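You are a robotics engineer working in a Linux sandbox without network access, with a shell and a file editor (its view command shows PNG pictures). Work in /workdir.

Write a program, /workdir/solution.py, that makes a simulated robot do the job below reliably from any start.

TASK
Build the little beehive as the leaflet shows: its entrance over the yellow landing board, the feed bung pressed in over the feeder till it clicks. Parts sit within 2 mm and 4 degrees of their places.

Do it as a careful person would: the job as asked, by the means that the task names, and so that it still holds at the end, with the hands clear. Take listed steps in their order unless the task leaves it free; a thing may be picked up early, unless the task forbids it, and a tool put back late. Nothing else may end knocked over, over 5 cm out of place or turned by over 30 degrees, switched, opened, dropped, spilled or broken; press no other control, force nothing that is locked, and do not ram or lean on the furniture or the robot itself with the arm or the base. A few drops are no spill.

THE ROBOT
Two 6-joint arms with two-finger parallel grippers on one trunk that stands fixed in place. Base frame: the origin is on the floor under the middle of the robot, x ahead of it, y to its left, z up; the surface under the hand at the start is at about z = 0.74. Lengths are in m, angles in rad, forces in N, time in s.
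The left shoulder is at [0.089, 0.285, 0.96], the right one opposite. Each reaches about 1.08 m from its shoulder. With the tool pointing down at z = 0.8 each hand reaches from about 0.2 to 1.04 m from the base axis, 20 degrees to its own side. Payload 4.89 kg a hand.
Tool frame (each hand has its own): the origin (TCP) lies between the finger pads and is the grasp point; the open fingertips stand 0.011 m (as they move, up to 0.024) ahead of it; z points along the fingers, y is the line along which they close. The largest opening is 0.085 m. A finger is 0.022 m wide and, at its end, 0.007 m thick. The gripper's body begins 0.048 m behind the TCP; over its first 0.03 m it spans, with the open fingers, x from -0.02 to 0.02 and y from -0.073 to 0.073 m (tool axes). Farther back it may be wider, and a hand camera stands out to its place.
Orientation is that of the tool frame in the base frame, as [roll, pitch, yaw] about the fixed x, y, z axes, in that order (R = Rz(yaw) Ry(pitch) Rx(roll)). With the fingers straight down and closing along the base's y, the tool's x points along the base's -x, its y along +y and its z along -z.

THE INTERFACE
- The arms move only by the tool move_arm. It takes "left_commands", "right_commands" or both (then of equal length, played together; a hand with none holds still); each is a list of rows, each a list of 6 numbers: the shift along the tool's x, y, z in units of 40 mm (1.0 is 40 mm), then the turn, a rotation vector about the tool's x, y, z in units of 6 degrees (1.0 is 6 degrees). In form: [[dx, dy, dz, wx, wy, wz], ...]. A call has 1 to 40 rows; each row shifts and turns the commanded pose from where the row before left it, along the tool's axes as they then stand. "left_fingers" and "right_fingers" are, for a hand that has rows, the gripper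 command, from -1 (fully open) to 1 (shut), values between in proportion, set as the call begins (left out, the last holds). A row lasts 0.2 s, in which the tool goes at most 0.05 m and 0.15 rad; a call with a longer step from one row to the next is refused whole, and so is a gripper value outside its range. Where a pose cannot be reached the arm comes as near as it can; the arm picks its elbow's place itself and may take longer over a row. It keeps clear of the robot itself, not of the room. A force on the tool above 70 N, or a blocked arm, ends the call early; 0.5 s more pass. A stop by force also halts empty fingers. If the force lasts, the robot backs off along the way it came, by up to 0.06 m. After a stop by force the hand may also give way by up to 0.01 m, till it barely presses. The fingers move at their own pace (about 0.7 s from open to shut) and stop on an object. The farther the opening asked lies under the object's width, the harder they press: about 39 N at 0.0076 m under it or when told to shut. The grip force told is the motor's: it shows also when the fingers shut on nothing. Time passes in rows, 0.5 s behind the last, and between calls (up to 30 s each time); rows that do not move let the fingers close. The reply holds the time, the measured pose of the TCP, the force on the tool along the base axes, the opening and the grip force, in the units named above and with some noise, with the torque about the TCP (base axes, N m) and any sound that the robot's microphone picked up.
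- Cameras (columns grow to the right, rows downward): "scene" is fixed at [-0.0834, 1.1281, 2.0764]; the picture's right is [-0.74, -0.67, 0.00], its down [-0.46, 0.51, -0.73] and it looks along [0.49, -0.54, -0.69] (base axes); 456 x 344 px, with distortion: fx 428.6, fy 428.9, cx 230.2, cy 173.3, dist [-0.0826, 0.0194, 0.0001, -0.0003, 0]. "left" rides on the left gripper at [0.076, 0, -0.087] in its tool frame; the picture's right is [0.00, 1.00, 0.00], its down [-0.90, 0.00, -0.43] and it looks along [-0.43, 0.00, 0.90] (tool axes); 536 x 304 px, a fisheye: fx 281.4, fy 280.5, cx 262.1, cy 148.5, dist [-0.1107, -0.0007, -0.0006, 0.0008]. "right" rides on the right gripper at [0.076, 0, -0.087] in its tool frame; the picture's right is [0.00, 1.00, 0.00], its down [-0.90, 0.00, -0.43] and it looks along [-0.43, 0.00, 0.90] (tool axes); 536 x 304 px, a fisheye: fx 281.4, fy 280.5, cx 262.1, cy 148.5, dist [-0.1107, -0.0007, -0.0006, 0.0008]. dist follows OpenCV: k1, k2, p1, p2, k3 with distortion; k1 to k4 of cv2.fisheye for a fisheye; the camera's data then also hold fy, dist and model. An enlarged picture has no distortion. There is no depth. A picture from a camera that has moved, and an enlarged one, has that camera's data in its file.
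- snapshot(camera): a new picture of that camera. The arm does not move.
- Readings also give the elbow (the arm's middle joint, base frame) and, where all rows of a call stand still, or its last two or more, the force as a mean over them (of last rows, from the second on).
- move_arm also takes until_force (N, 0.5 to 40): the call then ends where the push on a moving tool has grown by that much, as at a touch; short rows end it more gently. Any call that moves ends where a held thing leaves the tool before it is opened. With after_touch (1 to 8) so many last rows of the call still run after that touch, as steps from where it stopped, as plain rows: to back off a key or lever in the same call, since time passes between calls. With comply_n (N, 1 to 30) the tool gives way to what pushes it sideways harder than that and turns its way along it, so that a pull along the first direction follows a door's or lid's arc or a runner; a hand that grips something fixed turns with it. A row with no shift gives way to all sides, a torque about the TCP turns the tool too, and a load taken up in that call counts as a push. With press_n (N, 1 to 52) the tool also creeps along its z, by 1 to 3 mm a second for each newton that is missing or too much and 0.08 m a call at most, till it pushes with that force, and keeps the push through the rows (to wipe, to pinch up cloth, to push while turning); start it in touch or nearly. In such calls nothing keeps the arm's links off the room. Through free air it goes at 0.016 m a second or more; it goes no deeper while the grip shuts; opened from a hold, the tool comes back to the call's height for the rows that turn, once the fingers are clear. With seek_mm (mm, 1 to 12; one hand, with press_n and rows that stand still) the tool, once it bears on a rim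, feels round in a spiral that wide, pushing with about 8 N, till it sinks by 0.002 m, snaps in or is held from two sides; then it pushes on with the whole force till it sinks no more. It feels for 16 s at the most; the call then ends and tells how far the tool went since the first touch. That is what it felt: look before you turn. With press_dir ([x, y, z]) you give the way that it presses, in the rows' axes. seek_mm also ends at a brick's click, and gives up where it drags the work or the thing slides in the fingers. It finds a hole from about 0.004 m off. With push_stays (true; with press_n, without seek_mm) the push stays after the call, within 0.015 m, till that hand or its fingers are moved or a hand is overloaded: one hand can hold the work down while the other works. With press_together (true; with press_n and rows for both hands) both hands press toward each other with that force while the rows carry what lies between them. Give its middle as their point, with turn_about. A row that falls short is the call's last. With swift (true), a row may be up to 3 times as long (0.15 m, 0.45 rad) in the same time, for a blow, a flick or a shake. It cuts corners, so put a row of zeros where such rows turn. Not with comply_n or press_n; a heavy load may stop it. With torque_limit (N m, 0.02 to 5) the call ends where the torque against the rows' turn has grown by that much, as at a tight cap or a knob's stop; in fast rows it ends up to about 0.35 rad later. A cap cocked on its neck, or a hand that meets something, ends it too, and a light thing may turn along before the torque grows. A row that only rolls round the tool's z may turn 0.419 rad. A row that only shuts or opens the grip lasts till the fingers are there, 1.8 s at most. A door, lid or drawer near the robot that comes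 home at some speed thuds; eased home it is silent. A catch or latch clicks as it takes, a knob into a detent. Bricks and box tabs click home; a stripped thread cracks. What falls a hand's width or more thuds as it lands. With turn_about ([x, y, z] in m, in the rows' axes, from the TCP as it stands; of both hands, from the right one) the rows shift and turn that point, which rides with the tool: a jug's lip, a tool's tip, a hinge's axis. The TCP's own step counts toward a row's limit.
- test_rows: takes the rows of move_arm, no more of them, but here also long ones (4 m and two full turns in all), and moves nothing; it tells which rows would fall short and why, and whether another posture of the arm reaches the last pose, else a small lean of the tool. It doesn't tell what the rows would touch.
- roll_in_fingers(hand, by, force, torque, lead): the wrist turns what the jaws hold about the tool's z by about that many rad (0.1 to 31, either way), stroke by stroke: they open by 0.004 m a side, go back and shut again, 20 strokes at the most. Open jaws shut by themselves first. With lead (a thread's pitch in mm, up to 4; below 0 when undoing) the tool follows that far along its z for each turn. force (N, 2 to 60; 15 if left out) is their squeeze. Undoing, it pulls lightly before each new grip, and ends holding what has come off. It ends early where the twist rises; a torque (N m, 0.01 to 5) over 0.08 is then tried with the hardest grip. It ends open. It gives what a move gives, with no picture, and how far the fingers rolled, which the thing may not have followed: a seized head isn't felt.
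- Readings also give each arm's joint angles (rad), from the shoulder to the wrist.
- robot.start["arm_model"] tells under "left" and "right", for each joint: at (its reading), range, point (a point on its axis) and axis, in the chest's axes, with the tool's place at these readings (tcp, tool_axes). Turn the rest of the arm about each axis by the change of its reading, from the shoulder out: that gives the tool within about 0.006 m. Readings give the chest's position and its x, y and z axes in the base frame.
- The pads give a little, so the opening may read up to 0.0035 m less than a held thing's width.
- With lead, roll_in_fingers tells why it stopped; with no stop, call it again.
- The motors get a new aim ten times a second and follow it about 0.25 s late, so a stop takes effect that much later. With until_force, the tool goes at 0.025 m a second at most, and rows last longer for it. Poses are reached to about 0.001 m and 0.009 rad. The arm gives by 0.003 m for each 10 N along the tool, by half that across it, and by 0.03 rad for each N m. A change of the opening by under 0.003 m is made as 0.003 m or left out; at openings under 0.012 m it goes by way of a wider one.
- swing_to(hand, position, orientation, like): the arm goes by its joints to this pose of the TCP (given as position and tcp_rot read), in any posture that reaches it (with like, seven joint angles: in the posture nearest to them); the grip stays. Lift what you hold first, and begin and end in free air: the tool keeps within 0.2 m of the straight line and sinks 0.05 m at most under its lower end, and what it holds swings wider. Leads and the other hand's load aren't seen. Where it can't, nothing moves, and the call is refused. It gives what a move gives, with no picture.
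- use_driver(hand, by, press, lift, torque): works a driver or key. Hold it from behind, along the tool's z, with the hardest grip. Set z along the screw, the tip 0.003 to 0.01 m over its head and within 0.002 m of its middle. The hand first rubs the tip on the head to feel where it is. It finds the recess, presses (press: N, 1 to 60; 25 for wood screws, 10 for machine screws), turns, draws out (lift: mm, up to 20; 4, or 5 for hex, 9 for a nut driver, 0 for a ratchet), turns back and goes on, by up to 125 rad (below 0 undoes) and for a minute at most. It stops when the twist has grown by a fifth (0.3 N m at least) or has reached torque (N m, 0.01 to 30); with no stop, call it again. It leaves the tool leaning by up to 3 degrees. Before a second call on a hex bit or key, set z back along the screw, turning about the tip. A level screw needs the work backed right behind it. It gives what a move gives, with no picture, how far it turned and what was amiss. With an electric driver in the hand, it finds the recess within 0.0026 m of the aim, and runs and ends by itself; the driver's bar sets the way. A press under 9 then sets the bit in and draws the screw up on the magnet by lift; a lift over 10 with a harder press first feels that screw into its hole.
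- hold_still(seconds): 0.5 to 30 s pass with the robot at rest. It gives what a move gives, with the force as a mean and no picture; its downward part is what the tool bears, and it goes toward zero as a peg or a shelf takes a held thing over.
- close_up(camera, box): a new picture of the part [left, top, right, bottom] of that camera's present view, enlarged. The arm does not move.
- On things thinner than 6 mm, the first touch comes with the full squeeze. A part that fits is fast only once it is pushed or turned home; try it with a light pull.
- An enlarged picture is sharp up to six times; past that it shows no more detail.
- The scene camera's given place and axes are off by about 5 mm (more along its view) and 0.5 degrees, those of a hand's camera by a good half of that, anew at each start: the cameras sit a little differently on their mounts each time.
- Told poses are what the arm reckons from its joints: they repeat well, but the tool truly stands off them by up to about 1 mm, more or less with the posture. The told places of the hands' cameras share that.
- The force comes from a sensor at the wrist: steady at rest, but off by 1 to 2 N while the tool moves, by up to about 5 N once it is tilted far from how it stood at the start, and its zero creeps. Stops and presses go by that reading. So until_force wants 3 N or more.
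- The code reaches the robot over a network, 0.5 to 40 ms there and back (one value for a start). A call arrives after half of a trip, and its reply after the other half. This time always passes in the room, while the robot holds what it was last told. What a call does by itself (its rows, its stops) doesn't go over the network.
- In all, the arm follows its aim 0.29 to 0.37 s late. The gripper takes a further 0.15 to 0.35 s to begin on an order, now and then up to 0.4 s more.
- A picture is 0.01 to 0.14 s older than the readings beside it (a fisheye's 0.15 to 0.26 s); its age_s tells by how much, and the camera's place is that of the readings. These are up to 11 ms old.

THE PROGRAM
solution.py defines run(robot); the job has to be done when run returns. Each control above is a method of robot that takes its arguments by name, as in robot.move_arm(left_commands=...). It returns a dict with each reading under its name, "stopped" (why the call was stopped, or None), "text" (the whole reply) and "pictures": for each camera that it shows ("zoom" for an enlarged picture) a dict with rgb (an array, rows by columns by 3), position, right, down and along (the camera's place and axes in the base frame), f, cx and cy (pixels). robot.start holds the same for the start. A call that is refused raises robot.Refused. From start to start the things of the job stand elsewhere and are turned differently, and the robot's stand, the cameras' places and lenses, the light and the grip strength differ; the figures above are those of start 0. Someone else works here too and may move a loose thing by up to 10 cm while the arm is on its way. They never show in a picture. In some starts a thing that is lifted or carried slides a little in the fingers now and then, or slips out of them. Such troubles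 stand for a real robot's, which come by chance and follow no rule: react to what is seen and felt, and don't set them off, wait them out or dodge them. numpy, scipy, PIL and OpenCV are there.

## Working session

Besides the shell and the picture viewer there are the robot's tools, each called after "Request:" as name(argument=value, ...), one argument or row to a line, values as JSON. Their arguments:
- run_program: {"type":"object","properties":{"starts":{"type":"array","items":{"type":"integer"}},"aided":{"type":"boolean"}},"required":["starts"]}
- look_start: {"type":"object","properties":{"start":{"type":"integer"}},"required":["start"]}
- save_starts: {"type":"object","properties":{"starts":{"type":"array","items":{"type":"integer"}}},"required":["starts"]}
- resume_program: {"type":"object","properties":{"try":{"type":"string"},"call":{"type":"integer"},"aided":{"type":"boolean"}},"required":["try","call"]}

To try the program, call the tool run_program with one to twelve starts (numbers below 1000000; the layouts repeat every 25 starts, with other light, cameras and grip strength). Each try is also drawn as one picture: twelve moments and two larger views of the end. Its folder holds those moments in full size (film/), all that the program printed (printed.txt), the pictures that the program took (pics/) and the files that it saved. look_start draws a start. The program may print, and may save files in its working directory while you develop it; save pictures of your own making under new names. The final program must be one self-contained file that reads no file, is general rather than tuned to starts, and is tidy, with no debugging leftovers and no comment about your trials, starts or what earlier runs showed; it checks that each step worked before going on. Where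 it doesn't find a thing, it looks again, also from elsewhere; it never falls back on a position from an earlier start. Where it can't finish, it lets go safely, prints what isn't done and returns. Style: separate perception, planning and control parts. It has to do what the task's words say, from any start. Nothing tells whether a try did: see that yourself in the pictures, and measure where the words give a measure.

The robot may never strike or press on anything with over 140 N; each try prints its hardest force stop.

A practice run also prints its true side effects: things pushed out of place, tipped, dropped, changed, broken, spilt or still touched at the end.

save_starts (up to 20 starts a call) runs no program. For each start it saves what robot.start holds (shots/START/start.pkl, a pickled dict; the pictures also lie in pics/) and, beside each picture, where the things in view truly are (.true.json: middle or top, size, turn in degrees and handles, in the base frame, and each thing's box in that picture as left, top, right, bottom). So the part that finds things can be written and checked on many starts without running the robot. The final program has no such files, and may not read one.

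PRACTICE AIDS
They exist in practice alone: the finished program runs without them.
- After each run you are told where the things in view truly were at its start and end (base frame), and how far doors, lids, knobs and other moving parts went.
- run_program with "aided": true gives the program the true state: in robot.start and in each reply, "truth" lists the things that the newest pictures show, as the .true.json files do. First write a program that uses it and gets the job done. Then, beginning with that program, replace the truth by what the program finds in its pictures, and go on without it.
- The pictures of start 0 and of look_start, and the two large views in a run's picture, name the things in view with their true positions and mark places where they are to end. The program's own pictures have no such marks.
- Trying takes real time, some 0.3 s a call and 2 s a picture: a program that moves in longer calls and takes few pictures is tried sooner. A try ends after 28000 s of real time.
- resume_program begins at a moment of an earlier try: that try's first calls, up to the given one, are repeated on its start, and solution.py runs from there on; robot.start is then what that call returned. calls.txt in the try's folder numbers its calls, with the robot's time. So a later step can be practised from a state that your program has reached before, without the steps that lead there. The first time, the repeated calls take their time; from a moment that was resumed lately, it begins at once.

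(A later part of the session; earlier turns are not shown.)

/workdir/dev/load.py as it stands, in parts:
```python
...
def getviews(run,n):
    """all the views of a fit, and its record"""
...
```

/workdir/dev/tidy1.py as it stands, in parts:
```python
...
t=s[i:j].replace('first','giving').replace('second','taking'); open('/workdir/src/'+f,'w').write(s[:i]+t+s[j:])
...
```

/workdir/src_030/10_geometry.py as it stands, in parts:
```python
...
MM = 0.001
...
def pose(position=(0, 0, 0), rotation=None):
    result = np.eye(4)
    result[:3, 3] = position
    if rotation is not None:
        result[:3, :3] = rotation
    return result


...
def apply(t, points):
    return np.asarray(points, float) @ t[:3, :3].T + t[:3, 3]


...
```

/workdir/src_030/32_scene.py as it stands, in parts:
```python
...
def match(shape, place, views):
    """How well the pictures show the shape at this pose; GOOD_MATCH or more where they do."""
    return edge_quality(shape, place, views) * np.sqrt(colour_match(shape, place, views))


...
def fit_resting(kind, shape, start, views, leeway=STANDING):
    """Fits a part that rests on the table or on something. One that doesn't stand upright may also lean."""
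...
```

```bash
cd /workdir/runs; awk '$1>1012 && $1<1026' 031_start90/moves.txt | cut -c1-200; grep -A8 "DROPPING wax frame h82" 031_start90/log.txt | cut -c1-150; echo; awk '$1>1266 && $1<1280' 031_start87/moves.txt | cut -c1-200;  grep -A6 "DROPPING wax" 031_start87/log.txt | cut -c1-150; echo; awk '$1>72 && $1<84' 031_start94/moves.txt | cut -c1-200; grep -A5 "DROPPING feeder" 031_start94/log.txt | cut -c1-150; sed -n '/^def glide/,/^def /p' ../src/*.py; cat ../src/40_kinematics.py
```

```text
1013.6 left 12 {'until_force': 6} [0.7578, 0.3061, 0.8428] F [-0.2, -0.1, 0.1] [0.04, 0.01, 0.03] w 0.0284 0.0  
1015.3 left 2 {'left_fingers': 1.0} [0.7578, 0.3061, 0.8428] F [-0.1, -0.4, 0.3] [0.12, 0.04, 0.03] w 0.018 34.8  
1018.6 left 7 {'until_force': 15} [0.7576, 0.3061, 0.868] F [0.4, -0.6, -0.7] [0.11, 0.09, 0.0] w 0.018 35.2  
1021.1 left 5 {} [0.7169, 0.2603, 0.9166] F [0.5, -0.2, -0.1] [0.06, 0.11, 0.02] w 0.018 35.2  
1022.4 left 3 {'left_fingers': 0.3882352941176471} [0.6763, 0.2152, 0.9445] F [1.2, -0.1, 0.7] [0.03, 0.21, 0.02] w 0.0268 0.0  
1023.5 left 2 {} [0.6763, 0.2152, 0.9596] F [0.9, 0.3, 0.7] [-0.03, 0.16, 0.0] w 0.0268 0.0  thud
1025.2 left 2 {'left_fingers': 1.0} [0.6763, 0.2151, 0.9596] F [0.2, -0.1, 0.3] [0.02, 0.07, 0.0] w 0.0 28.5  
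DROPPING wax frame h82 [0.72 0.26] 1021.1
  SOUND 'thud' 1023.5
MISHAP the wax frame slipped out of the fingers 1026.8
  fallen wax frame [0.11 0.09 0.08 0.08 0.07 0.07]
  #84 fallen h16 tilt 10 wax frame q0.11 d[  66.3   -3.1 -106.7] r[ -3.8  13.  155.7] | err[ 18.7 216.3 -18.3] yaw -57.5 tilt 0
  fallen wax frame [0.12 0.12 0.11 0.1  0.1  0.09]
  #85 fallen h-1 tilt 1 wax frame q0.12 d[  62.2   10.8 -125.4] r[-1.700e+00 -1.000e-01  1.537e+02] | err[ 14.6 230.2 -37. ] yaw -60.2 tilt 0
  group floor q0.33 moved [ 0.4 -0.7  0.2]
  group rack q0.28 moved [ 1.   1.  -0.2]

1267.7 left 12 {'until_force': 6} [0.7566, 0.3506, 0.8427] F [-0.8, 0.1, 0.0] [-0.01, -0.11, 0.0] w 0.0276 0.2  
1269.1 left 2 {'left_fingers': 1.0} [0.7566, 0.3506, 0.8428] F [-0.6, 0.2, 0.0] [-0.01, -0.08, 0.01] w 0.018 37.7  
1272.3 left 7 {'until_force': 15} [0.7562, 0.3503, 0.8678] F [-1.1, -0.3, -0.3] [0.05, -0.17, -0.02] w 0.018 37.6  
1276.2 left 13 {} [0.6619, 0.1688, 0.9699] F [-0.7, -0.2, -0.9] [0.04, -0.08, -0.02] w 0.018 38.3  
1277.5 left 3 {'left_fingers': 0.3882352941176471} [0.6778, 0.1039, 0.9916] F [-0.5, 0.1, -0.8] [0.0, -0.09, -0.02] w 0.0264 0.0  thud, thud
1278.5 left 2 {} [0.6778, 0.1035, 1.0069] F [-1.0, -0.8, -0.6] [0.13, -0.14, -0.03] w 0.0264 0.1  
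1279.9 left 2 {'left_fingers': 1.0} [0.6778, 0.1035, 1.0068] F [-1.2, -1.0, -0.9] [0.14, -0.18, -0.01] w 0.0 30.2  
DROPPING wax frame h135 [0.66 0.17] 1276.2
  SOUND 'thud, thud' 1277.5
MISHAP the wax frame slipped out of the fingers 1281.3
  fallen wax frame [0.13 0.12 0.11 0.1  0.1  0.09]
  #134 fallen h17 tilt 13 wax frame q0.13 d[  77.    75.2 -154.6] r[ -8.9  11.4 113.3] | err[  2.  212.8 -18.6] yaw -85.4 tilt 0
  fallen wax frame [0.11 0.1  0.1  0.09 0.09 0.09]
  #135 fallen h11 tilt 60 wax frame q0.11 d[  84.6   84.2 -174.2] r[-45.   53.3 101. ] | err[  9.5 221.8 -38.2] yaw -87.4 tilt 0

74.8 left 7 {'until_force': 15} [0.694, 0.0096, 0.867] F [-0.3, 0.3, -2.6] [-0.03, -0.03, 0.0] w 0.0059 43.8  
80.1 left 16 {} [0.6186, 0.2422, 0.9598] F [-0.4, -0.4, -2.9] [0.08, -0.06, 0.0] w 0.0059 43.8  
81.5 left 3 {'left_fingers': 0.6729411764705883} [0.6371, 0.288, 0.9561] F [0.8, 0.0, -0.8] [0.02, 0.11, 0.0] w 0.0139 0.0  thud, thud
82.6 left 2 {} [0.6379, 0.2883, 0.9711] F [0.4, 0.0, -0.5] [0.0, 0.05, 0.0] w 0.0139 0.1  
DROPPING feeder h117 [0.62 0.24] 80.1
  SOUND 'thud, thud' 81.5
MISHAP the feeder slipped out of the fingers 85.7
  fallen feeder [0.21 0.17 0.13 0.13 0.13 0.1 ]
  #3 fallen h-9 tilt 89 feeder q0.21 d[ -68.3   63.2 -164.4] r[-4.2 88.7 -4.4] | err[126.1 -10.6 704.1] yaw 44.2 tilt 0
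  fallen feeder [0.2  0.19 0.17 0.15 0.12 0.1 ]
def glide(hand, start, end, step=0.04, turn_step=0.12):
    """Poses along the straight line, rolling the way round that the wrist's range allows."""
    twist = 0.0
    rolls = np.unwrap([arm_posture(hand, blend(start, end, s))[2] for s in np.linspace(0, 1, 9)])
    if abs(rolls[-1]) > np.pi and abs(rolls[-1] - rolls[0]) > 0.3:
        twist = SIDE[hand] * np.sign(rolls[-1]) * 2 * np.pi
    probe = [blend(start, end, s) @ pose(rotation=rot_z(s * twist)) for s in np.linspace(0, 1, 13)]
    turn = 12 * max(turn_between(a, b) for a, b in zip(probe, probe[1:]))
    count = max(1, int(np.ceil(max(distance(start, end) / step, turn / turn_step))))
    return [blend(start, end, s) @ pose(rotation=rot_z(s * twist)) for s in np.arange(1, count + 1) / count]


def reach_to(hand, points):
# ======================================================================================
# Planning: reach, clearance, grips and paths
# ======================================================================================

SIDE = {"left": 1, "right": -1}
ARM_SPAN = 0.817
WRIST_ROLL_RANGE = 3.0


def other_hand(hand):
    return HANDS[1 - HANDS.index(hand)]


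def arm_base(hand):
    return np.array([0.06, SIDE[hand] * 0.42, 0.96])


def arm_posture(hand, tool):
    """For a tool pose: the distance from shoulder to wrist, the wrist's swing and roll, and where
    the wrist's housings are."""
    side, along = SIDE[hand], tool[:3, 2]
    base = arm_base(hand)
    centre = tool[:3, 3] - 0.242 * along - base
    heading = np.arctan2(centre[1], centre[0]) + side * np.arcsin(min(1, 0.134 / np.hypot(*centre[:2])))
    ahead, across = np.array([np.cos(heading), np.sin(heading), 0]), np.array([-np.sin(heading), np.cos(heading), 0])
    link = unit(np.cross(along, across))
    wrist = centre - 0.1 * link
    swing = np.arccos(np.clip(-side * along @ across, -1, 1))
    roll = -side * np.arctan2(np.cross(-link, tool[:3, 0]) @ along, -link @ tool[:3, 0])
    housings = base + np.array([wrist, wrist + side * 0.13 * across])
    return np.hypot(wrist @ ahead, wrist[2]), swing, roll, housings


def strain(hand, tool):
    """0 for an easy pose of the arm, growing towards its limits, infinite beyond them."""
    span, swing, roll, housings = arm_posture(hand, tool)
    if (span > ARM_SPAN - 0.003 or span < 0.25 or abs(swing - np.pi / 2) > 1.1 or abs(roll) > WRIST_ROLL_RANGE
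            or housings[:, 2].min() < TABLE_Z + 0.1):
        return np.inf
    return (max(0, span - 0.76) / 0.04) ** 2 + (max(0, abs(roll) - 2.4) / 0.5) ** 2 + (swing - np.pi / 2) ** 2


def glide(hand, start, end, step=0.04, turn_step=0.12):
    """Poses along the straight line, rolling the way round that the wrist's range allows."""
    twist = 0.0
    rolls = np.unwrap([arm_posture(hand, blend(start, end, s))[2] for s in np.linspace(0, 1, 9)])
    if abs(rolls[-1]) > np.pi and abs(rolls[-1] - rolls[0]) > 0.3:
        twist = SIDE[hand] * np.sign(rolls[-1]) * 2 * np.pi
    probe = [blend(start, end, s) @ pose(rotation=rot_z(s * twist)) for s in np.linspace(0, 1, 13)]
    turn = 12 * max(turn_between(a, b) for a, b in zip(probe, probe[1:]))
    count = max(1, int(np.ceil(max(distance(start, end) / step, turn / turn_step))))
    return [blend(start, end, s) @ pose(rotation=rot_z(s * twist)) for s in np.arange(1, count + 1) / count]


def reach_to(hand, points):
    """The level distance from the arm's base to each point."""
    return np.linalg.norm((points - arm_base(hand))[..., :2], axis=-1)


def inward(hand, point):
    """The level direction from the point to the arm's base."""
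    return unit((arm_base(hand) - point) * [1, 1, 0])


def looking_at(target, length, heading, tilt):
    """The tool pose at which the hand's camera looks at the target from that far, tilted from straight down."""
    axes = rot_z(heading) @ rot_y(-tilt) @ TOOL_DOWN @ rot_z(90 * DEG)
    return pose(np.asarray(target) - length * axes[:, 2], axes) @ inverse(CAMERA_IN_TOOL)


def backed(tool, length):
    """The tool pose drawn back along the fingers."""
    return tool @ pose([0, 0, -length])
```

```bash
cd /workdir/runs; python3 - <<'E'
import cv2,numpy as np
fs=['031_start87/f087.jpg','031_start87/f088.jpg','031_start87/f089.jpg']
ims=[cv2.imread(f) for f in fs]; ims=[cv2.resize(i,(int(i.shape[1]*420/i.shape[0]),420)) for i in ims]
cv2.imwrite('/tmp/a.png',np.hstack(ims))
E
```

```text
(no output)
```

View /tmp/a.png

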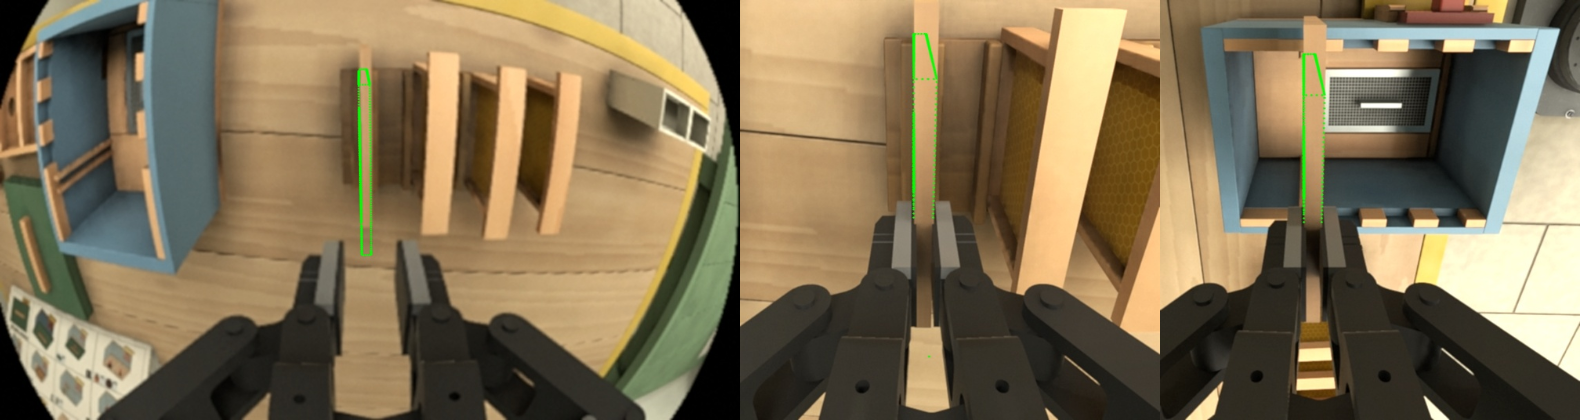

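```bash
cd /workdir/runs; c() { cut -c1-${1:-140}; }; echo ==88; grep -A7 "DROPPING cell" 031_start88/log.txt | c;  awk '/DROPPING roof/{p=1} p' 031_start88/log.txt | grep -v "bias\|locate\|group" | head -40 | c; grep -i "stopped\|force" 031_start88/moves.txt | grep -v until_force | cut -c1-220 | tail -5; echo ==89; grep -A6 "DROPPING entrance" 031_start89/log.txt | c;  grep -A14 "DROPPING wax" 031_start89/log.txt | c
```

```text
==88
DROPPING cell plug h153 [ 0.75 -0.12] 715.8
  SOUND 'thud' 717.0
MISHAP the cell plug slipped out of the fingers 721.1
  fallen cell plug [0.27 0.27 0.24 0.17 0.11 0.11]
  #65 fallen h0 tilt 89 cell plug q0.27 d[  59.3  -33.3 -196.1] r[48.7 92.3 94.1] | err[-0.3 -0.3 -0.2] yaw -0.9 tilt 91
MISHAP there is no way to move the cell plug 737.2
  fallen cell plug [0.31 0.31 0.31 0.15 0.11 0.11]
  #66 fallen h-0 tilt 89 cell plug q0.31 d[ 0.2  0.3 -0.8] r[ 0.2 -0.2 -0.3] | err[-0.1 -0.  -1. ] yaw -1.2 tilt 91
DROPPING roof h168 [0.72 0.  ] 1238.2
MISHAP the roof slipped out of the fingers 1243.3
  fallen roof [0.08 0.08 0.06]
  #73 fallen h127 tilt 10 roof q0.15 d[  1.2  -2.2 -27.4] r[ 3.  -9.6 -0.6] | err[ 1.3 -1.1 20.5] yaw -0.3 tilt 0
  fallen roof [0.08 0.05]
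  #74 fallen h126 tilt 6 roof q0.19 d[  0.    0.2 -37.7] r[   9.1   -1.2 -178.7] | err[ 0.1  1.3 10.2] yaw 1.6 tilt 0
MISHAP the roof is not to be seen 1322.4
  fallen roof [0.1  0.08 0.08]
  #75 fallen h134 tilt 4 roof q0.13 d[ -3.7  -1.2 -32.9] r[ 3.6 -2.1  0.8] | err[-3.6 -0.1 15. ] yaw 1.2 tilt 0
  fallen roof [0.14 0.12]
  #76 fallen h148 tilt 0 roof q0.14 d[ -2.1   1.7 -28.3] r[  0.3  -0.4 179.5] | err[-2.1  2.8 19.6] yaw -0.0 tilt 0
MISHAP the roof is not to be seen 1422.8
  fallen roof [0.11 0.11 0.08]
  #77 fallen h126 tilt 8 roof q0.17 d[ -3.1  -4.8 -34.5] r[   4.6   12.5 -178.7] | err[-3.  -3.7 13.4] yaw 1.0 tilt 0
  fallen roof [0.1  0.06]
  #78 fallen h138 tilt 3 roof q0.16 d[  4.4   0.7 -32.8] r[ -3.7  -0.7 179.7] | err[ 4.5  1.8 15.1] yaw 0.3 tilt 0
STEP roof right tilt 0 cost 0.0 t=1520.5
  fallen roof [0.2  0.14]
  #79 update roof q0.25 d[ 3.1  4.5 -1. ] r[-1.9 -1.1 -1.2] | err[ 0.   0.8 12.4] yaw -0.1 tilt 0
MISHAP the fingers missed the roof 1553.6
STEP roof right tilt 0 cost 0.0 t=1553.6
  fallen roof [0.21 0.19]
  #80 update roof q0.31 d[-14.6  -1.2   8.1] r[-5.7  7.2  0.9] | err[-14.6  -2.4  20.5] yaw 0.9 tilt 0
MISHAP the roof has moved 1560.4
STEP roof left tilt 0 cost 0.0 t=1560.4
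  fallen roof [0.16 0.14 0.13]
  #81 update roof q0.28 d[ 5.2  2.8 -5.3] r[ 0.1 -0.9 -0.7] | err[-9.3  0.4 15.3] yaw 0.2 tilt 0
MISHAP the fingers missed the roof 1586.4
STEP roof left tilt 0 cost 0.0 t=1586.4
  fallen roof [0.2  0.17 0.14]
  #82 update roof q0.28 d[ 0.1 -1.3 -0. ] r[0.  0.  0.3] | err[-9.3  0.1 15.2] yaw 0.4 tilt 0
MISHAP the fingers missed the roof 1604.8
STEP roof right tilt 15 cost 0.5 t=1639.7
  fallen roof [0.23 0.23 0.16]
  #83 update roof q0.21 d[-4.5 -0.8  0. ] r[-0.   0.   0.1] | err[-13.8  -0.8  15.3] yaw 0.6 tilt 0
  #84 grasped roof q0.13 d[ 2.9 -0.1 -0.7] r[-0.   0.  -0.2] | err[ 13.    0.3 -18.6] yaw -0.2 tilt 0
  #85 held 0.09 0.13 0.32* roof q0.32 d[-6.   0.3 -9.1] r[-0.8 -1.7  0.2] | err[  4.1   0.6 -29.5] yaw 0.1 tilt 5
  lowered: over 37.8 of 22, off [2.8 1.2] F [0.7 0.4 1.4]
  #86 held 0.12 0.15 0.33* roof q0.33 d[-2.1 -0.5 -1.6] r[0.2 0.2 0.4] | err[  1.9   0.2 -30.6] yaw 0.0 tilt 7
  lowered: over 39.9 of 22, off [4.  0.4] F [0.1 0.9 2.6]
1686.8 right 4 {} [0.7172, 0.0002, 0.9524] F [-1.2, 0.4, 4.1] [-0.1, -0.01, -0.01] w 0.016 39.2 stopped in row 4 (right hand): the force on the tool passed its limit at 75 N (the readings are from after the 
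1695.1 right 4 {} [0.7165, 0.0007, 0.9524] F [1.4, 0.8, 4.1] [-0.07, -0.03, -0.04] w 0.016 39.1 stopped in row 4 (right hand): the force on the tool passed its limit at 72 N (the readings are from after the 
==89
DROPPING entrance slide h113 [0.84 0.32] 417.0
MISHAP the entrance slide slipped out of the fingers 422.7
  fallen entrance slide [0.11 0.07 0.06 0.06 0.06 0.06]
  #35 fallen h26 tilt 5 entrance slide q0.16 d[-20.5 -72.3 -81.9] r[ -42.8 -103.3 -113.7] | err[ -0.6 -17.9  -7.7] yaw 179.6 tilt 10
  fallen entrance slide [0.07 0.07 0.05 0.05 0.04 0.04]
  #36 fallen h31 tilt 11 entrance slide q0.11 d[ -6.3 -70.9 -76.7] r[ -41.6  -96.4 -115.2] | err[ 13.6 -16.6  -2.6] yaw -179.0 tilt 10
  group floor q0.39 moved [-0.6 -0.5  0.1]
DROPPING wax frame h135 [0.76 0.06] 1907.1
MISHAP the wax frame slipped out of the fingers 1912.9
  fallen wax frame [0.27 0.24 0.21 0.19 0.16 0.16]
  #86 fallen h38 tilt 7 wax frame q0.27 d[  -0.8   -5.6 -107.2] r[-7.3  0.7  0.1] | err[ 0.3 -4.2  2.6] yaw -0.1 tilt 0
MISHAP there is no way to move the wax frame 1933.3
  fallen wax frame [0.23 0.21 0.19 0.18 0.17 0.13]
  #87 fallen h42 tilt 19 wax frame q0.27 d[ 0.  16.9  3.2] r[26.1 -1.3 -0.2] | err[ 0.4 12.6  5.8] yaw -0.2 tilt 0
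MISHAP there is no way to move the wax frame 1981.5
  fallen wax frame [0.26 0.26 0.24 0.2  0.17 0.12]
  #88 fallen h38 tilt 1 wax frame q0.26 d[  0.2 -11.8  -4.3] r[-18.4   0.4   0. ] | err[0.5 0.9 1.5] yaw -0.2 tilt 0
  group floor q0.23 moved [-0.6 -0.8  0. ]
  group rack q0.21 moved [-0.3 -4.  -0.1]
  locate wax frame q0.04 (needs 0.22) [ 0.707 -0.485  0.749]
  locate junk q0.00 (needs 0.14) None
STEP crown board right tilt 0 cost 0.0 t=2088.6
```

```bash
cd /workdir/runs; grep -A4 "DROPPING division" 031_start96/log.txt | cut -c1-140; python3 - <<'E'
import cv2,numpy as np,pickle,glob,re
log=open('031_start96/log.txt').read()
ns=[int(n) for n in re.findall(r'#(\d+) fallen h\S+ tilt \d+ division',log)][:2]
import sys; sys.path.insert(0,'/workdir/dev')
ims=[]
for n in ns:
    d=pickle.load(open(f'031_start96/f{n:03d}.pkl','rb'))
    for v in [d]+d['more']:
        im=cv2.imdecode(v['jpg'],1)[:,:,::-1]; h,w=im.shape[:2]
        ims.append(cv2.resize(im[h//2-80:h//2+80,w//2-85:w//2+85],None,fx=3,fy=3,interpolation=cv2.INTER_CUBIC))
cv2.imwrite('/tmp/a.png',np.vstack([np.hstack(ims[:3]),np.hstack(ims[3:6])]))
E
```

```text
DROPPING division board h141 [0.72 0.09] 553.1
  SOUND 'thud' 554.3
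MISHAP the division board slipped out of the fingers 558.2
  fallen division board [0.39 0.39 0.1  0.09 0.06 0.06]
  #37 fallen h1 tilt 90 division board q0.39 d[ -36.7  -19.4 -208.6] r[ 54.3 -72.    8.6] | err[-1.6  0.   0.6] yaw 51.2 tilt 90
```

View /tmp/a.png

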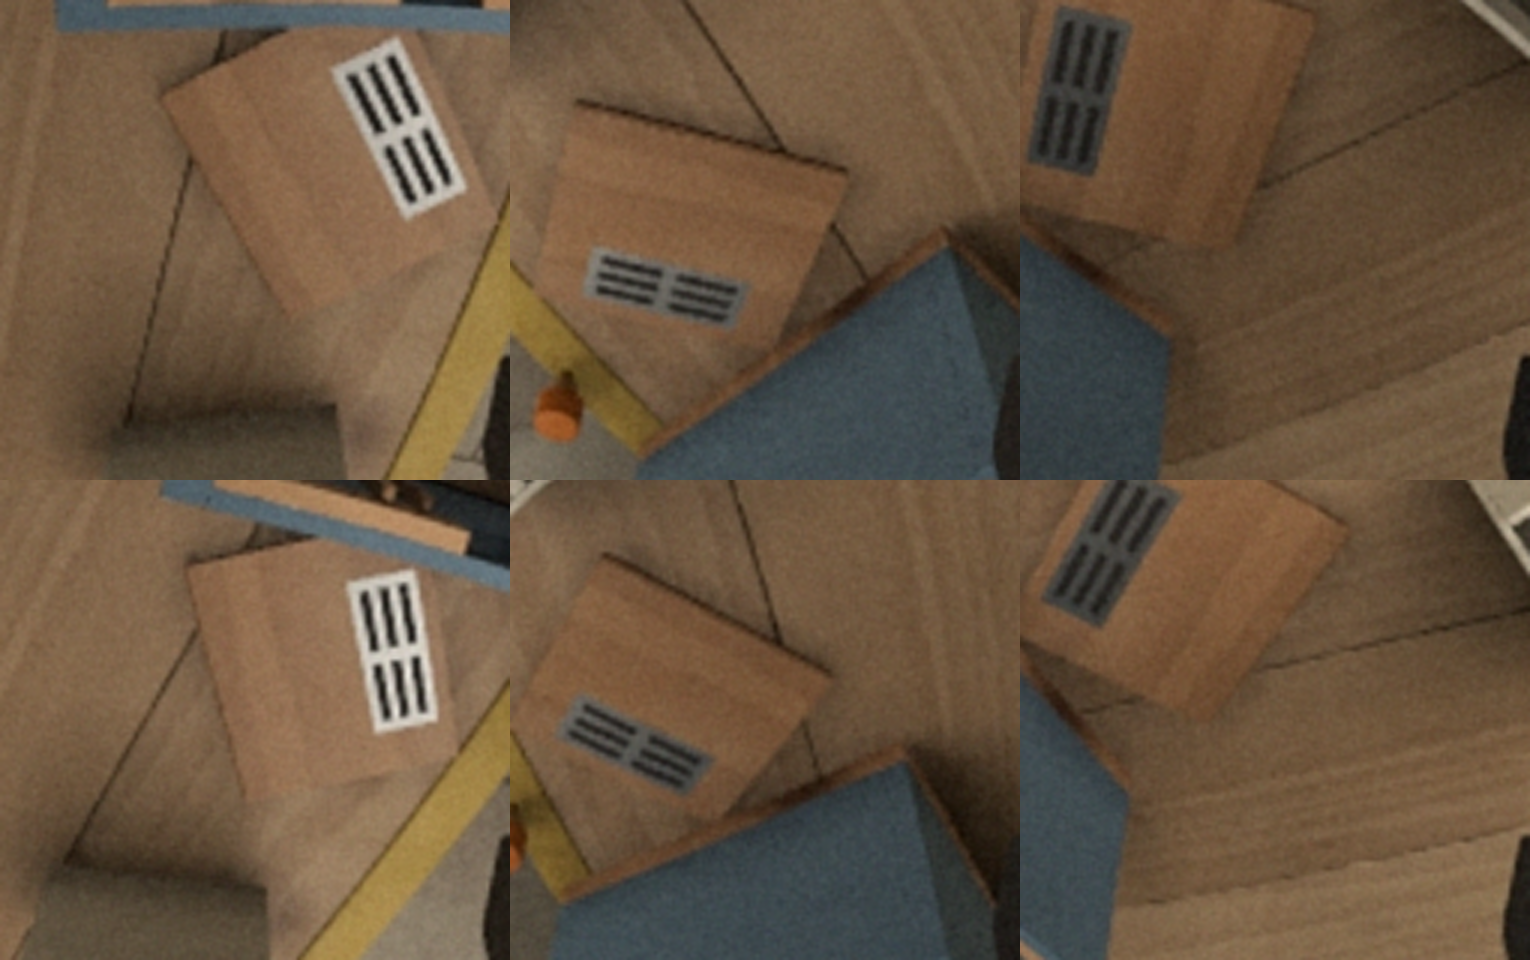

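```bash
cd /workdir/runs; c() { cut -c1-${1:-140}; }; grep -A22 "DROPPING feed bung" 031_start96/log.txt | c; awk '$1>1208 && $1<1300' 031_start96/moves.txt | cut -c1-150 | head -20; echo; grep -A12 "DROPPING division" 031_start91/log.txt | c; cd ..; grep -n "def leans" -A4 src/*.py; grep -n "^STANDING\|def leeway_of\|def height_over_table\|def flat_pose\|def yaw_of\|def tilt_of" -A3 src/*.py | c; sed -n '/^class View/,/^class Edge/p' src/30_vision.py | grep -n "def sees" -A16; cat dev/load.py dev/ed.py
```

```text
DROPPING feed bung h77 [ 0.73 -0.27] 1212.9
  SOUND 'thud' 1214.1
MISHAP the feed bung slipped out of the fingers 1219.3
  fallen feed bung [0.25 0.16 0.06 0.06 0.05 0.05]
  #71 fallen h0 tilt 180 feed bung q0.25 d[  54.3   60.1 -141.6] r[-177.9  -26.4   -0.4] | err[0.2 0.7 0.5] yaw 14.0 tilt 180
  fallen feed bung [0.21 0.21 0.14 0.06 0.05 0.04]
  #72 fallen h-3 tilt 173 feed bung q0.27 d[  54.2   59.4 -142.6] r[171.6  25.5   0.6] | err[ 0.1 -0.  -0.4] yaw 14.1 tilt 180
STEP feed bung left tilt 30 cost 1.9 t=1273.7
  fallen feed bung [0.21 0.16 0.13 0.12 0.11 0.07]
  #73 update feed bung q0.20 d[ 0.1 -0.2 -0. ] r[-0. -0.  0.] | err[ 0.2 -0.2 -0.5] yaw 14.1 tilt 180
  #74 held 0.23 0.32 0.39+ feed bung q0.39 d[-4.1 -0.9  4. ] r[ 3.  -5.8 -0.2] | err[-3.8  0.5  5.5] yaw 13.2 tilt 179
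MISHAP there is no clear path for the right hand 1339.5
  #75 held 0.36+ 0.37 0.38 feed bung q0.36 d[ 0.3 -0.7 -0.3] r[ 1.9 -0.1 -0. ] | err[-3.6  0.5  5.5] yaw 12.9 tilt 174
STEP feed bung left tilt 30 cost 1.9 t=1350.5
  fallen feed bung [0.23 0.18 0.15 0.08 0.06 0.06]
  #76 update feed bung q0.28 d[ 4.3 -2.8 -0.8] r[ 3.6 -6.9  0.4] | err[ 0.5 -0.  -1.3] yaw 13.2 tilt 180
  #77 held 0.40+ 0.43 0.39 feed bung q0.40 d[-0.8 -0.7 -0. ] r[-0.2 -0.1 -0. ] | err[-0.5  0.5  2.2] yaw 13.3 tilt 180
  #78 held 0.19 0.30+ 0.31 feed bung q0.30 d[-2.4  0.1  2.5] r[-1.  -8.2 -0.1] | err[-3.3 -0.5  5.1] yaw 8.5 tilt 106
MISHAP there is no clear path for the left hand 1409.0
  #79 held 0.36+ 0.37 0.37 feed bung q0.36 d[ 0.2 -0.3  0.1] r[ 0.1 -0.3  0. ] | err[-2.6 -0.1  4.6] yaw 13.0 tilt 180
STEP feed bung right tilt 30 cost 1.9 t=1438.6
  fallen feed bung [0.27 0.27 0.12 0.09 0.08 0.07]
  #80 update feed bung q0.46 d[ 2.2 -2.4  6.3] r[-2.7 -1.  -0. ] | err[-0.8 -0.4  0.8] yaw 13.0 tilt 180
1210.3 right 7 {'until_force': 15} [0.7248, -0.3038, 0.8007] F [0.7, -0.4, -0.5] [0.09, 0.11, -0.04] w 0.0355 36.1  
1212.9 right 4 {} [0.7293, -0.2674, 0.8539] F [1.0, -0.8, -0.3] [0.14, 0.16, -0.01] w 0.0355 35.4  
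1214.1 right 3 {'right_fingers': -0.0235294117647058} [0.7364, -0.2119, 0.903] F [0.9, -0.6, -0.2] [0.17, 0.16, -0.03] w 0.0442 0.1  thud
1216.0 right 2 {} [0.737, -0.2113, 0.9185] F [0.5, -0.2, -0.1] [0.09, 0.12, -0.03] w 0.0442 0.2  
1217.8 right 2 {'right_fingers': 1.0} [0.737, -0.2112, 0.9185] F [0.5, -0.3, 0.3] [0.09, 0.11, -0.03] w 0.0 28.7  
1219.3 right 1 {'right_fingers': -0.1200000000000001} [0.7369, -0.2114, 0.948] F [0.6, -0.4, -0.8] [0.1, 0.1, -0.04] w 0.0477 0.2  
1224.2 right 19 {'right_fingers': -1.0} [0.7213, -0.2707, 0.882] F [0.5, -0.1, -0.2] [0.08, 0.08, -0.03] w 0.0851 0.1  
1229.4 right 16 {'right_fingers': -1.0} [0.7529, -0.2627, 0.8814] F [0.5, -0.6, -0.1] [0.12, 0.1, -0.02] w 0.0851 0.1  
1238.4 right 35 {'right_fingers': -1.0} [0.7338, -0.255, 0.8841] F [0.9, 0.6, -0.2] [-0.03, 0.14, 0.0] w 0.0851 0.0  
1255.6 right 24 {'right_fingers': -1.0} [0.7629, -0.2334, 0.8736] F [0.8, 0.0, 0.5] [0.0, 0.14, 0.01] w 0.0851 0.1  
1260.8 right 16 {'right_fingers': -1.0} [0.8302, -0.216, 0.8739] F [0.4, 0.2, -0.1] [0.01, 0.08, -0.03] w 0.0851 0.0  
1272.7 right 39 {'right_fingers': -1.0} [0.7885, -0.195, 0.8827] F [0.9, 0.2, 0.5] [0.02, 0.14, 0.02] w 0.0851 0.0  

DROPPING division board h26 [0.68 0.13] 490.8
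MISHAP the division board slipped out of the fingers 497.0
  fallen division board [0.37 0.37 0.24 0.24 0.16 0.14]
  #43 fallen h8 tilt 3 division board q0.37 d[  1.3  -1.7 -40.6] r[3.  0.5 0.4] | err[ 0.2  0.2 -0.5] yaw -0.0 tilt 3
STEP division board right tilt 0 cost 0.1 t=522.0
  #44 update division board q0.42 d[-0.3 -0.5  0.1] r[ 0.  -0.  -0.3] | err[-0.1 -0.3 -0.4] yaw -0.3 tilt 3
  #45 held 0.54+ 0.59 0.60 division board q0.54 d[-0.3  0.6 -0. ] r[ 0.2 -0.1  0. ] | err[-0.2  0.2  0.4] yaw -0.3 tilt 3
  #46 held 0.49 0.57+ 0.43 division board q0.57 d[ 0.6  0.3 -2.7] r[-0.2 -0.2  0.1] | err[-0.1  0.5 -3. ] yaw -0.3 tilt 0
  #47 update body q0.53 d[-0.3 -0.1  0.2] r[ 0.   0.  -0.1] | err[-0.4  1.2 -0. ] yaw -0.1 tilt 0
  lowered: over 7.7 of 104, off [-0.3 -0.2] F [ 0.6 -0.6  1.6]
  #48 held 0.47+ 0.46 0.46 division board q0.47 d[ 0.5 -0.1 -0.2] r[-0.1 -0.1  0.1] | err[ 0.9  0.2 -7.8] yaw 0.2 tilt 1
  #49 update body q0.52 d[-0.1 -0.6  0.1] r[ 0.   0.  -0.2] | err[0.6 0.7 0.1] yaw -0.3 tilt 0
  lowered: over 7.4 of 104, off [-0.2  0.3] F [-0.7 -0.6  1.4]
src/10_geometry.py:103:def leans(t):
src/10_geometry.py-104-    """Whether the pose is neither upright nor upside down."""
src/10_geometry.py-105-    return abs(t[2, 2]) < np.cos(10 * DEG)
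src/10_geometry.py-106-
src/10_geometry.py-107-
src/10_geometry.py:71:def flat_pose(x, y, yaw, z=TABLE_Z):
src/10_geometry.py-72-    return pose([x, y, z], rot_z(yaw))
src/10_geometry.py-73-
src/10_geometry.py-74-
--
src/10_geometry.py:95:def yaw_of(t):
src/10_geometry.py-96-    return np.arctan2(t[1, 0], t[0, 0])
src/10_geometry.py-97-
src/10_geometry.py-98-
src/10_geometry.py:99:def tilt_of(t):
src/10_geometry.py-100-    return np.arccos(np.clip(t[2, 2], -1, 1))
src/10_geometry.py-101-
src/10_geometry.py-102-
--
src/20_shape.py:133:def height_over_table(shape, place):
src/20_shape.py-134-    """How far the shape's lowest point is over the table."""
src/20_shape.py-135-    upward = place[2, :3]
src/20_shape.py-136-    return np.minimum(shape.low * upward, shape.high * upward).sum(1).min() + place[2, 3] - TABLE_Z
--
src/30_vision.py:197:def leeway_of(shifts, turns):
src/30_vision.py-198-    """How far a pose may be off: three shifts in mm and three turns in degrees."""
src/30_vision.py-199-    return np.r_[np.multiply(shifts, MM), np.multiply(turns, DEG)]
src/30_vision.py-200-
--
src/30_vision.py:202:STANDING = leeway_of((9, 9, 0.15), (0.05, 0.05, 6))
src/30_vision.py:203:STANDING_NEAR = leeway_of((3, 3, 0.15), (0.05, 0.05, 2))
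src/30_vision.py-204-
src/30_vision.py-205-
src/30_vision.py-206-def slopes_of(moved_at, x):
40:    def sees(self, points, skip=None):
41-        """Which points are in the picture and not behind any of the things in `hidden`."""
42-        seen = self.covers(self.project(points))
43-        for shape, place in self.hidden:
44-            if shape is not skip and seen.any():
45-                back = inverse(place)
46-                seen[seen] = ~shape.hides(apply(back, points[seen]), apply(back, self.eye), MM)
47-        return seen
48-
49-    def slant(self, point):
50-        """How far from straight down the camera looks at the point."""
51-        return np.arccos(unit(self.eye - point)[2])
52-
53-    def pixels_per_metre(self, point):
54-        local = apply(inverse(self.camera), point)
55-        return self.focal[0] / (np.linalg.norm(local) if self.model == "fisheye" else max(local[2], 0.02))
56-
import glob, pickle, json, sys, os
_src=''.join(open(f).read() for f in sorted(glob.glob('/workdir/src/*.py'))+['/workdir/dev/debug.py'])
exec(compile(_src,'solution','exec'),globals())
def overlay(view,items,scale=1,col=(0,255,0)):
    im=np.ascontiguousarray(np.clip(view.rgb*(110/view.rgb.mean()),0,255).astype(np.uint8))
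    if scale!=1: im=cv2.resize(im,None,fx=scale,fy=scale,interpolation=cv2.INTER_CUBIC)
    for shape,place in items:
        p,_=shape.outline(apply(inverse(place),view.eye))
        p=apply(place,p); p=p[view.sees(p,skip=shape)]
        for q in (view.project(p)+0.5)*scale-0.5:
            cv2.circle(im,(int(q[0]*16),int(q[1]*16)),12,col,-1,cv2.LINE_AA,4)
    return im
def tile(ims,cols,out='/tmp/a.png'):
    h=max(i.shape[0] for i in ims); w=max(i.shape[1] for i in ims)
    W=np.zeros((h*((len(ims)+cols-1)//cols),w*cols,3),np.uint8)
    for k,i in enumerate(ims): W[(k//cols)*h:(k//cols)*h+i.shape[0],(k%cols)*w:(k%cols)*w+i.shape[1]]=i
    cv2.imwrite(out,W[:,:,::-1])
def getview(run,name,cal=None):
    cal=cal or pickle.load(open(f'/workdir/runs/{run}/cal.pkl','rb'))
    z=pickle.load(open(f'/workdir/runs/{run}/{name}.pkl','rb'))
    c=Camera(); c.mount=cal[z['hand']]; v=View(z,c,z['hand'],pose(z['position'],np.array([z['right'],z['down'],z['along']]).T)@inverse(CAMERA_IN_TOOL),0.085); v.hidden=[]; v.truth=z.get('truth'); v.z=z
    return v,cal.get(name.rsplit('_',1)[0])
def ortho(v,T,axis,val,ra,rb,k=4,tick=10,gain=None):
    ia,ib=[i for i in range(3) if i!=axis]
    A,B=np.meshgrid(np.arange(ra[0],ra[1],1/k),np.arange(rb[1],rb[0],-1/k))
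    P=np.zeros(A.shape+(3,)); P[...,ia]=A; P[...,ib]=B; P[...,axis]=val
    im=cv2.remap(v.rgb,v.project(apply(T,P*MM)).astype(np.float32),None,cv2.INTER_CUBIC)
    im=np.clip(im*(gain or 120/v.rgb.mean()),0,255).astype(np.uint8); o=im.copy()
    for a in range(int(np.ceil(ra[0]/tick))*tick,ra[1],tick):
        x=int((a-ra[0])*k); cv2.line(o,(x,0),(x,9999),(0,255,255),1); 
    for b in range(int(np.ceil(rb[0]/tick))*tick,rb[1],tick):
        y=int((rb[1]-b)*k); cv2.line(o,(0,y),(9999,y),(0,255,255),1)
    im=cv2.addWeighted(im,0.8,o,0.2,0)
    for a in range(int(np.ceil(ra[0]/tick))*tick,ra[1],tick): cv2.putText(im,str(a),(int((a-ra[0])*k)-8,12),0,0.35,(255,255,255),1)
    for b in range(int(np.ceil(rb[0]/tick))*tick,rb[1],tick): cv2.putText(im,str(b),(2,int((rb[1]-b)*k)+4),0,0.35,(255,255,255),1)
    return im
def unraw(d,mounts):
    v=View.__new__(View); v.__dict__.update(d); v.source=mounts[d['hand']]; v._gradients=(None,None); v.told=v.tool@CAMERA_IN_TOOL
    v.hidden=[(hand_shape(v.opening,False),v.tool)] if v.hand else []
    return v
def all_truth(start):
    d={}
    for c in ('scene','left','right'):
        for t in json.load(open(f'/workdir/shots/{start%25}/pics/000_{c}.true.json'))['things']: d[(t['name'],tuple(t['centre']))]=t
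    return list(d.values())
KINDS={k.name:k for k in list(globals().values()) if isinstance(k,Kind)}
class _Boxes(Shape):
    def __init__(s,low,high): s.low,s.high=low,high
def getfit(run,n):
    d=pickle.load(open(glob.glob(f'/workdir/runs/{run}*/f{n:03d}.pkl')[0],'rb'))
    c=Camera(); c.mount=d['mount']; c.table_tone=d['tone']
    if 'jpg' in d: d['rgb']=cv2.imdecode(d['jpg'],1)
    v=View.__new__(View); v.truth=d.get('truth'); v.__dict__.update({k:d[k] for k in 'told focal middle model dist rgb hand tool opening'.split()}); v.source=c; v._gradients=(None,None)
    v.hidden=[(_Boxes(l,h),p) for b,l,h,p in d['hidden']]
    return v,KINDS[d['kind']],d['before'],d['after']
def getsurvey(run,n,fresh=False):
    d=pickle.load(open(glob.glob(f'/workdir/runs/{run}*/survey{n}.pkl')[0],'rb'))
    cams={h:Camera() for h in HANDS}
    if not fresh:
        for h in HANDS: cams[h].mount,cams[h].table_tone=d['cams'][h]
    vs=[unraw(x,cams) for x in d['views']]
    sc=Scene(); sc.table=d['table']
    for n_,p,b,l in d['things']:
        t=Thing(KINDS[n_],p); t.built,t.lost=b,l; sc.things.append(t)
    if sc.table is not None: sc.wall_y=sc.table[:,0,1].min()-WALL_BEYOND_TABLE
    return vs,sc
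def getviews(run,n):
    """all the views of a fit, and its record"""
    v,kind,before,after=getfit(run,n)
    d=pickle.load(open(glob.glob(f'/workdir/runs/{run}*/f{n:03d}.pkl')[0],'rb')); vs=[v]
    for m in d.get('more',[]):
        w=View.__new__(View); w.__dict__.update({k:m[k] for k in 'told focal middle model dist hand tool opening'.split()}); w.rgb=cv2.imdecode(m['jpg'],1); w.source=v.source; w._gradients=(None,None)
        w.hidden=[(hand_shape(w.opening,False),w.tool)]+v.hidden[1:]; vs.append(w)
    return vs,kind,before,after,d
def sub(f,a,b):
    f='/workdir/src/'+f
    s=open(f).read(); assert s.count(a)==1,(f,a,s.count(a)); open(f,'w').write(s.replace(a,b))
def between(f,a,b,new):
    """replace from the start of a up to (not including) b"""
    f='/workdir/src/'+f
    s=open(f).read(); assert s.count(a)==1,(f,a,s.count(a)); i=s.index(a); j=s.index(b,i+1) if b else len(s)
    open(f,'w').write(s[:i]+new+s[j:])
```

```bash
cd /workdir/dev; export OMP_NUM_THREADS=1; cat > w1.py <<'E'
from load import *
import re
def tst(run,n):
    vs,kind,before,after,d=getviews(run,n); sh=kind.shape
    for v in vs: v.hidden=[(s,p) for s,p in v.hidden]
    out=[]
    for dy in (0,-24,-12,12,24):
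        p=fit_resting(kind,sh,before@pose([0,dy*MM,0]),vs)
        ts=[t for t in d['truth'] if t['name']==kind.name]; c=apply(p,sh.centre); t=min(ts,key=lambda t:np.linalg.norm(t['centre']-c))
        out.append(f"{match(sh,p,vs):.2f}@{(p[:3,:3].T@(c-t['centre']))[1]/MM:.0f}")
    print(run,n,kind.name,*out)
tst('031_start87',87)
for run in ('030_start79','030_start80','030_start82','030_start85','030_start84'):
    for n in re.findall(r'#(\d+) update (?:division|wax)',open(f'../runs/{run}/log.txt').read())[:2]: tst(run,int(n))
E
python3 w1.py; grep -A5 "DROPPING mesh" ../runs/031_start87/log.txt | cut -c1-140; python3 - <<'E'
import cv2,numpy as np
fs=['031_start92/f040.jpg','031_start92/f041.jpg']
ims=[cv2.imread('/workdir/runs/'+f) for f in fs]; ims=[cv2.resize(i,(int(i.shape[1]*400/i.shape[0]),400)) for i in ims]
cv2.imwrite('/tmp/a.png',np.hstack(ims))
E
```

```text
031_start87 87 division board 0.31@27 0.51@0 0.51@0 0.30@31 0.30@31
030_start79 27 division board 0.52@-1 0.33@-32 0.35@-16 0.39@18 0.39@15
030_start79 37 wax frame 0.47@-0 0.18@-26 0.47@-0 0.20@5 0.16@16
030_start80 29 division board 0.49@-1 0.27@-26 0.34@-6 0.26@15 0.27@15
030_start80 39 wax frame 0.43@-0 0.09@-26 0.43@-0 0.17@6 0.14@18
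030_start82 24 division board 0.35@-0 0.19@-21 0.35@-0 0.35@-0 0.26@26
030_start82 34 wax frame 0.40@0 0.16@-11 0.40@0 0.40@0 0.17@10
030_start85 27 division board 0.40@0 0.19@-26 0.40@0 0.30@11 0.20@25
030_start85 37 wax frame 0.43@-0 0.09@-34 0.43@-0 0.20@6 0.15@12
030_start84 27 division board 0.53@-0 0.31@-32 0.52@-0 0.53@-0 0.37@20
030_start84 37 wax frame 0.34@0 0.10@-29 0.34@0 0.17@6 0.14@14
DROPPING mesh screen h65 [ 0.71 -0.4 ] 119.8
MISHAP the mesh screen slipped out of the fingers 124.8
  fallen mesh screen [0.31 0.12 0.1  0.1  0.08 0.05]
  #6 fallen h2 tilt 0 mesh screen q0.38 d[ 11.4 -27.1 -81.9] r[  0.2  -0.6 176.3] | err[0.1 0.5 2. ] yaw 0.2 tilt 0
shift floor left to [0.76 0.02] tilt 0 cost 2.3
  #7 update floor q0.43 d[ 0.7  0.6 -0.1] r[-0.   0.  -0.2] | err[ 0.1  0.8 -0.1] yaw -0.3 tilt 0
```

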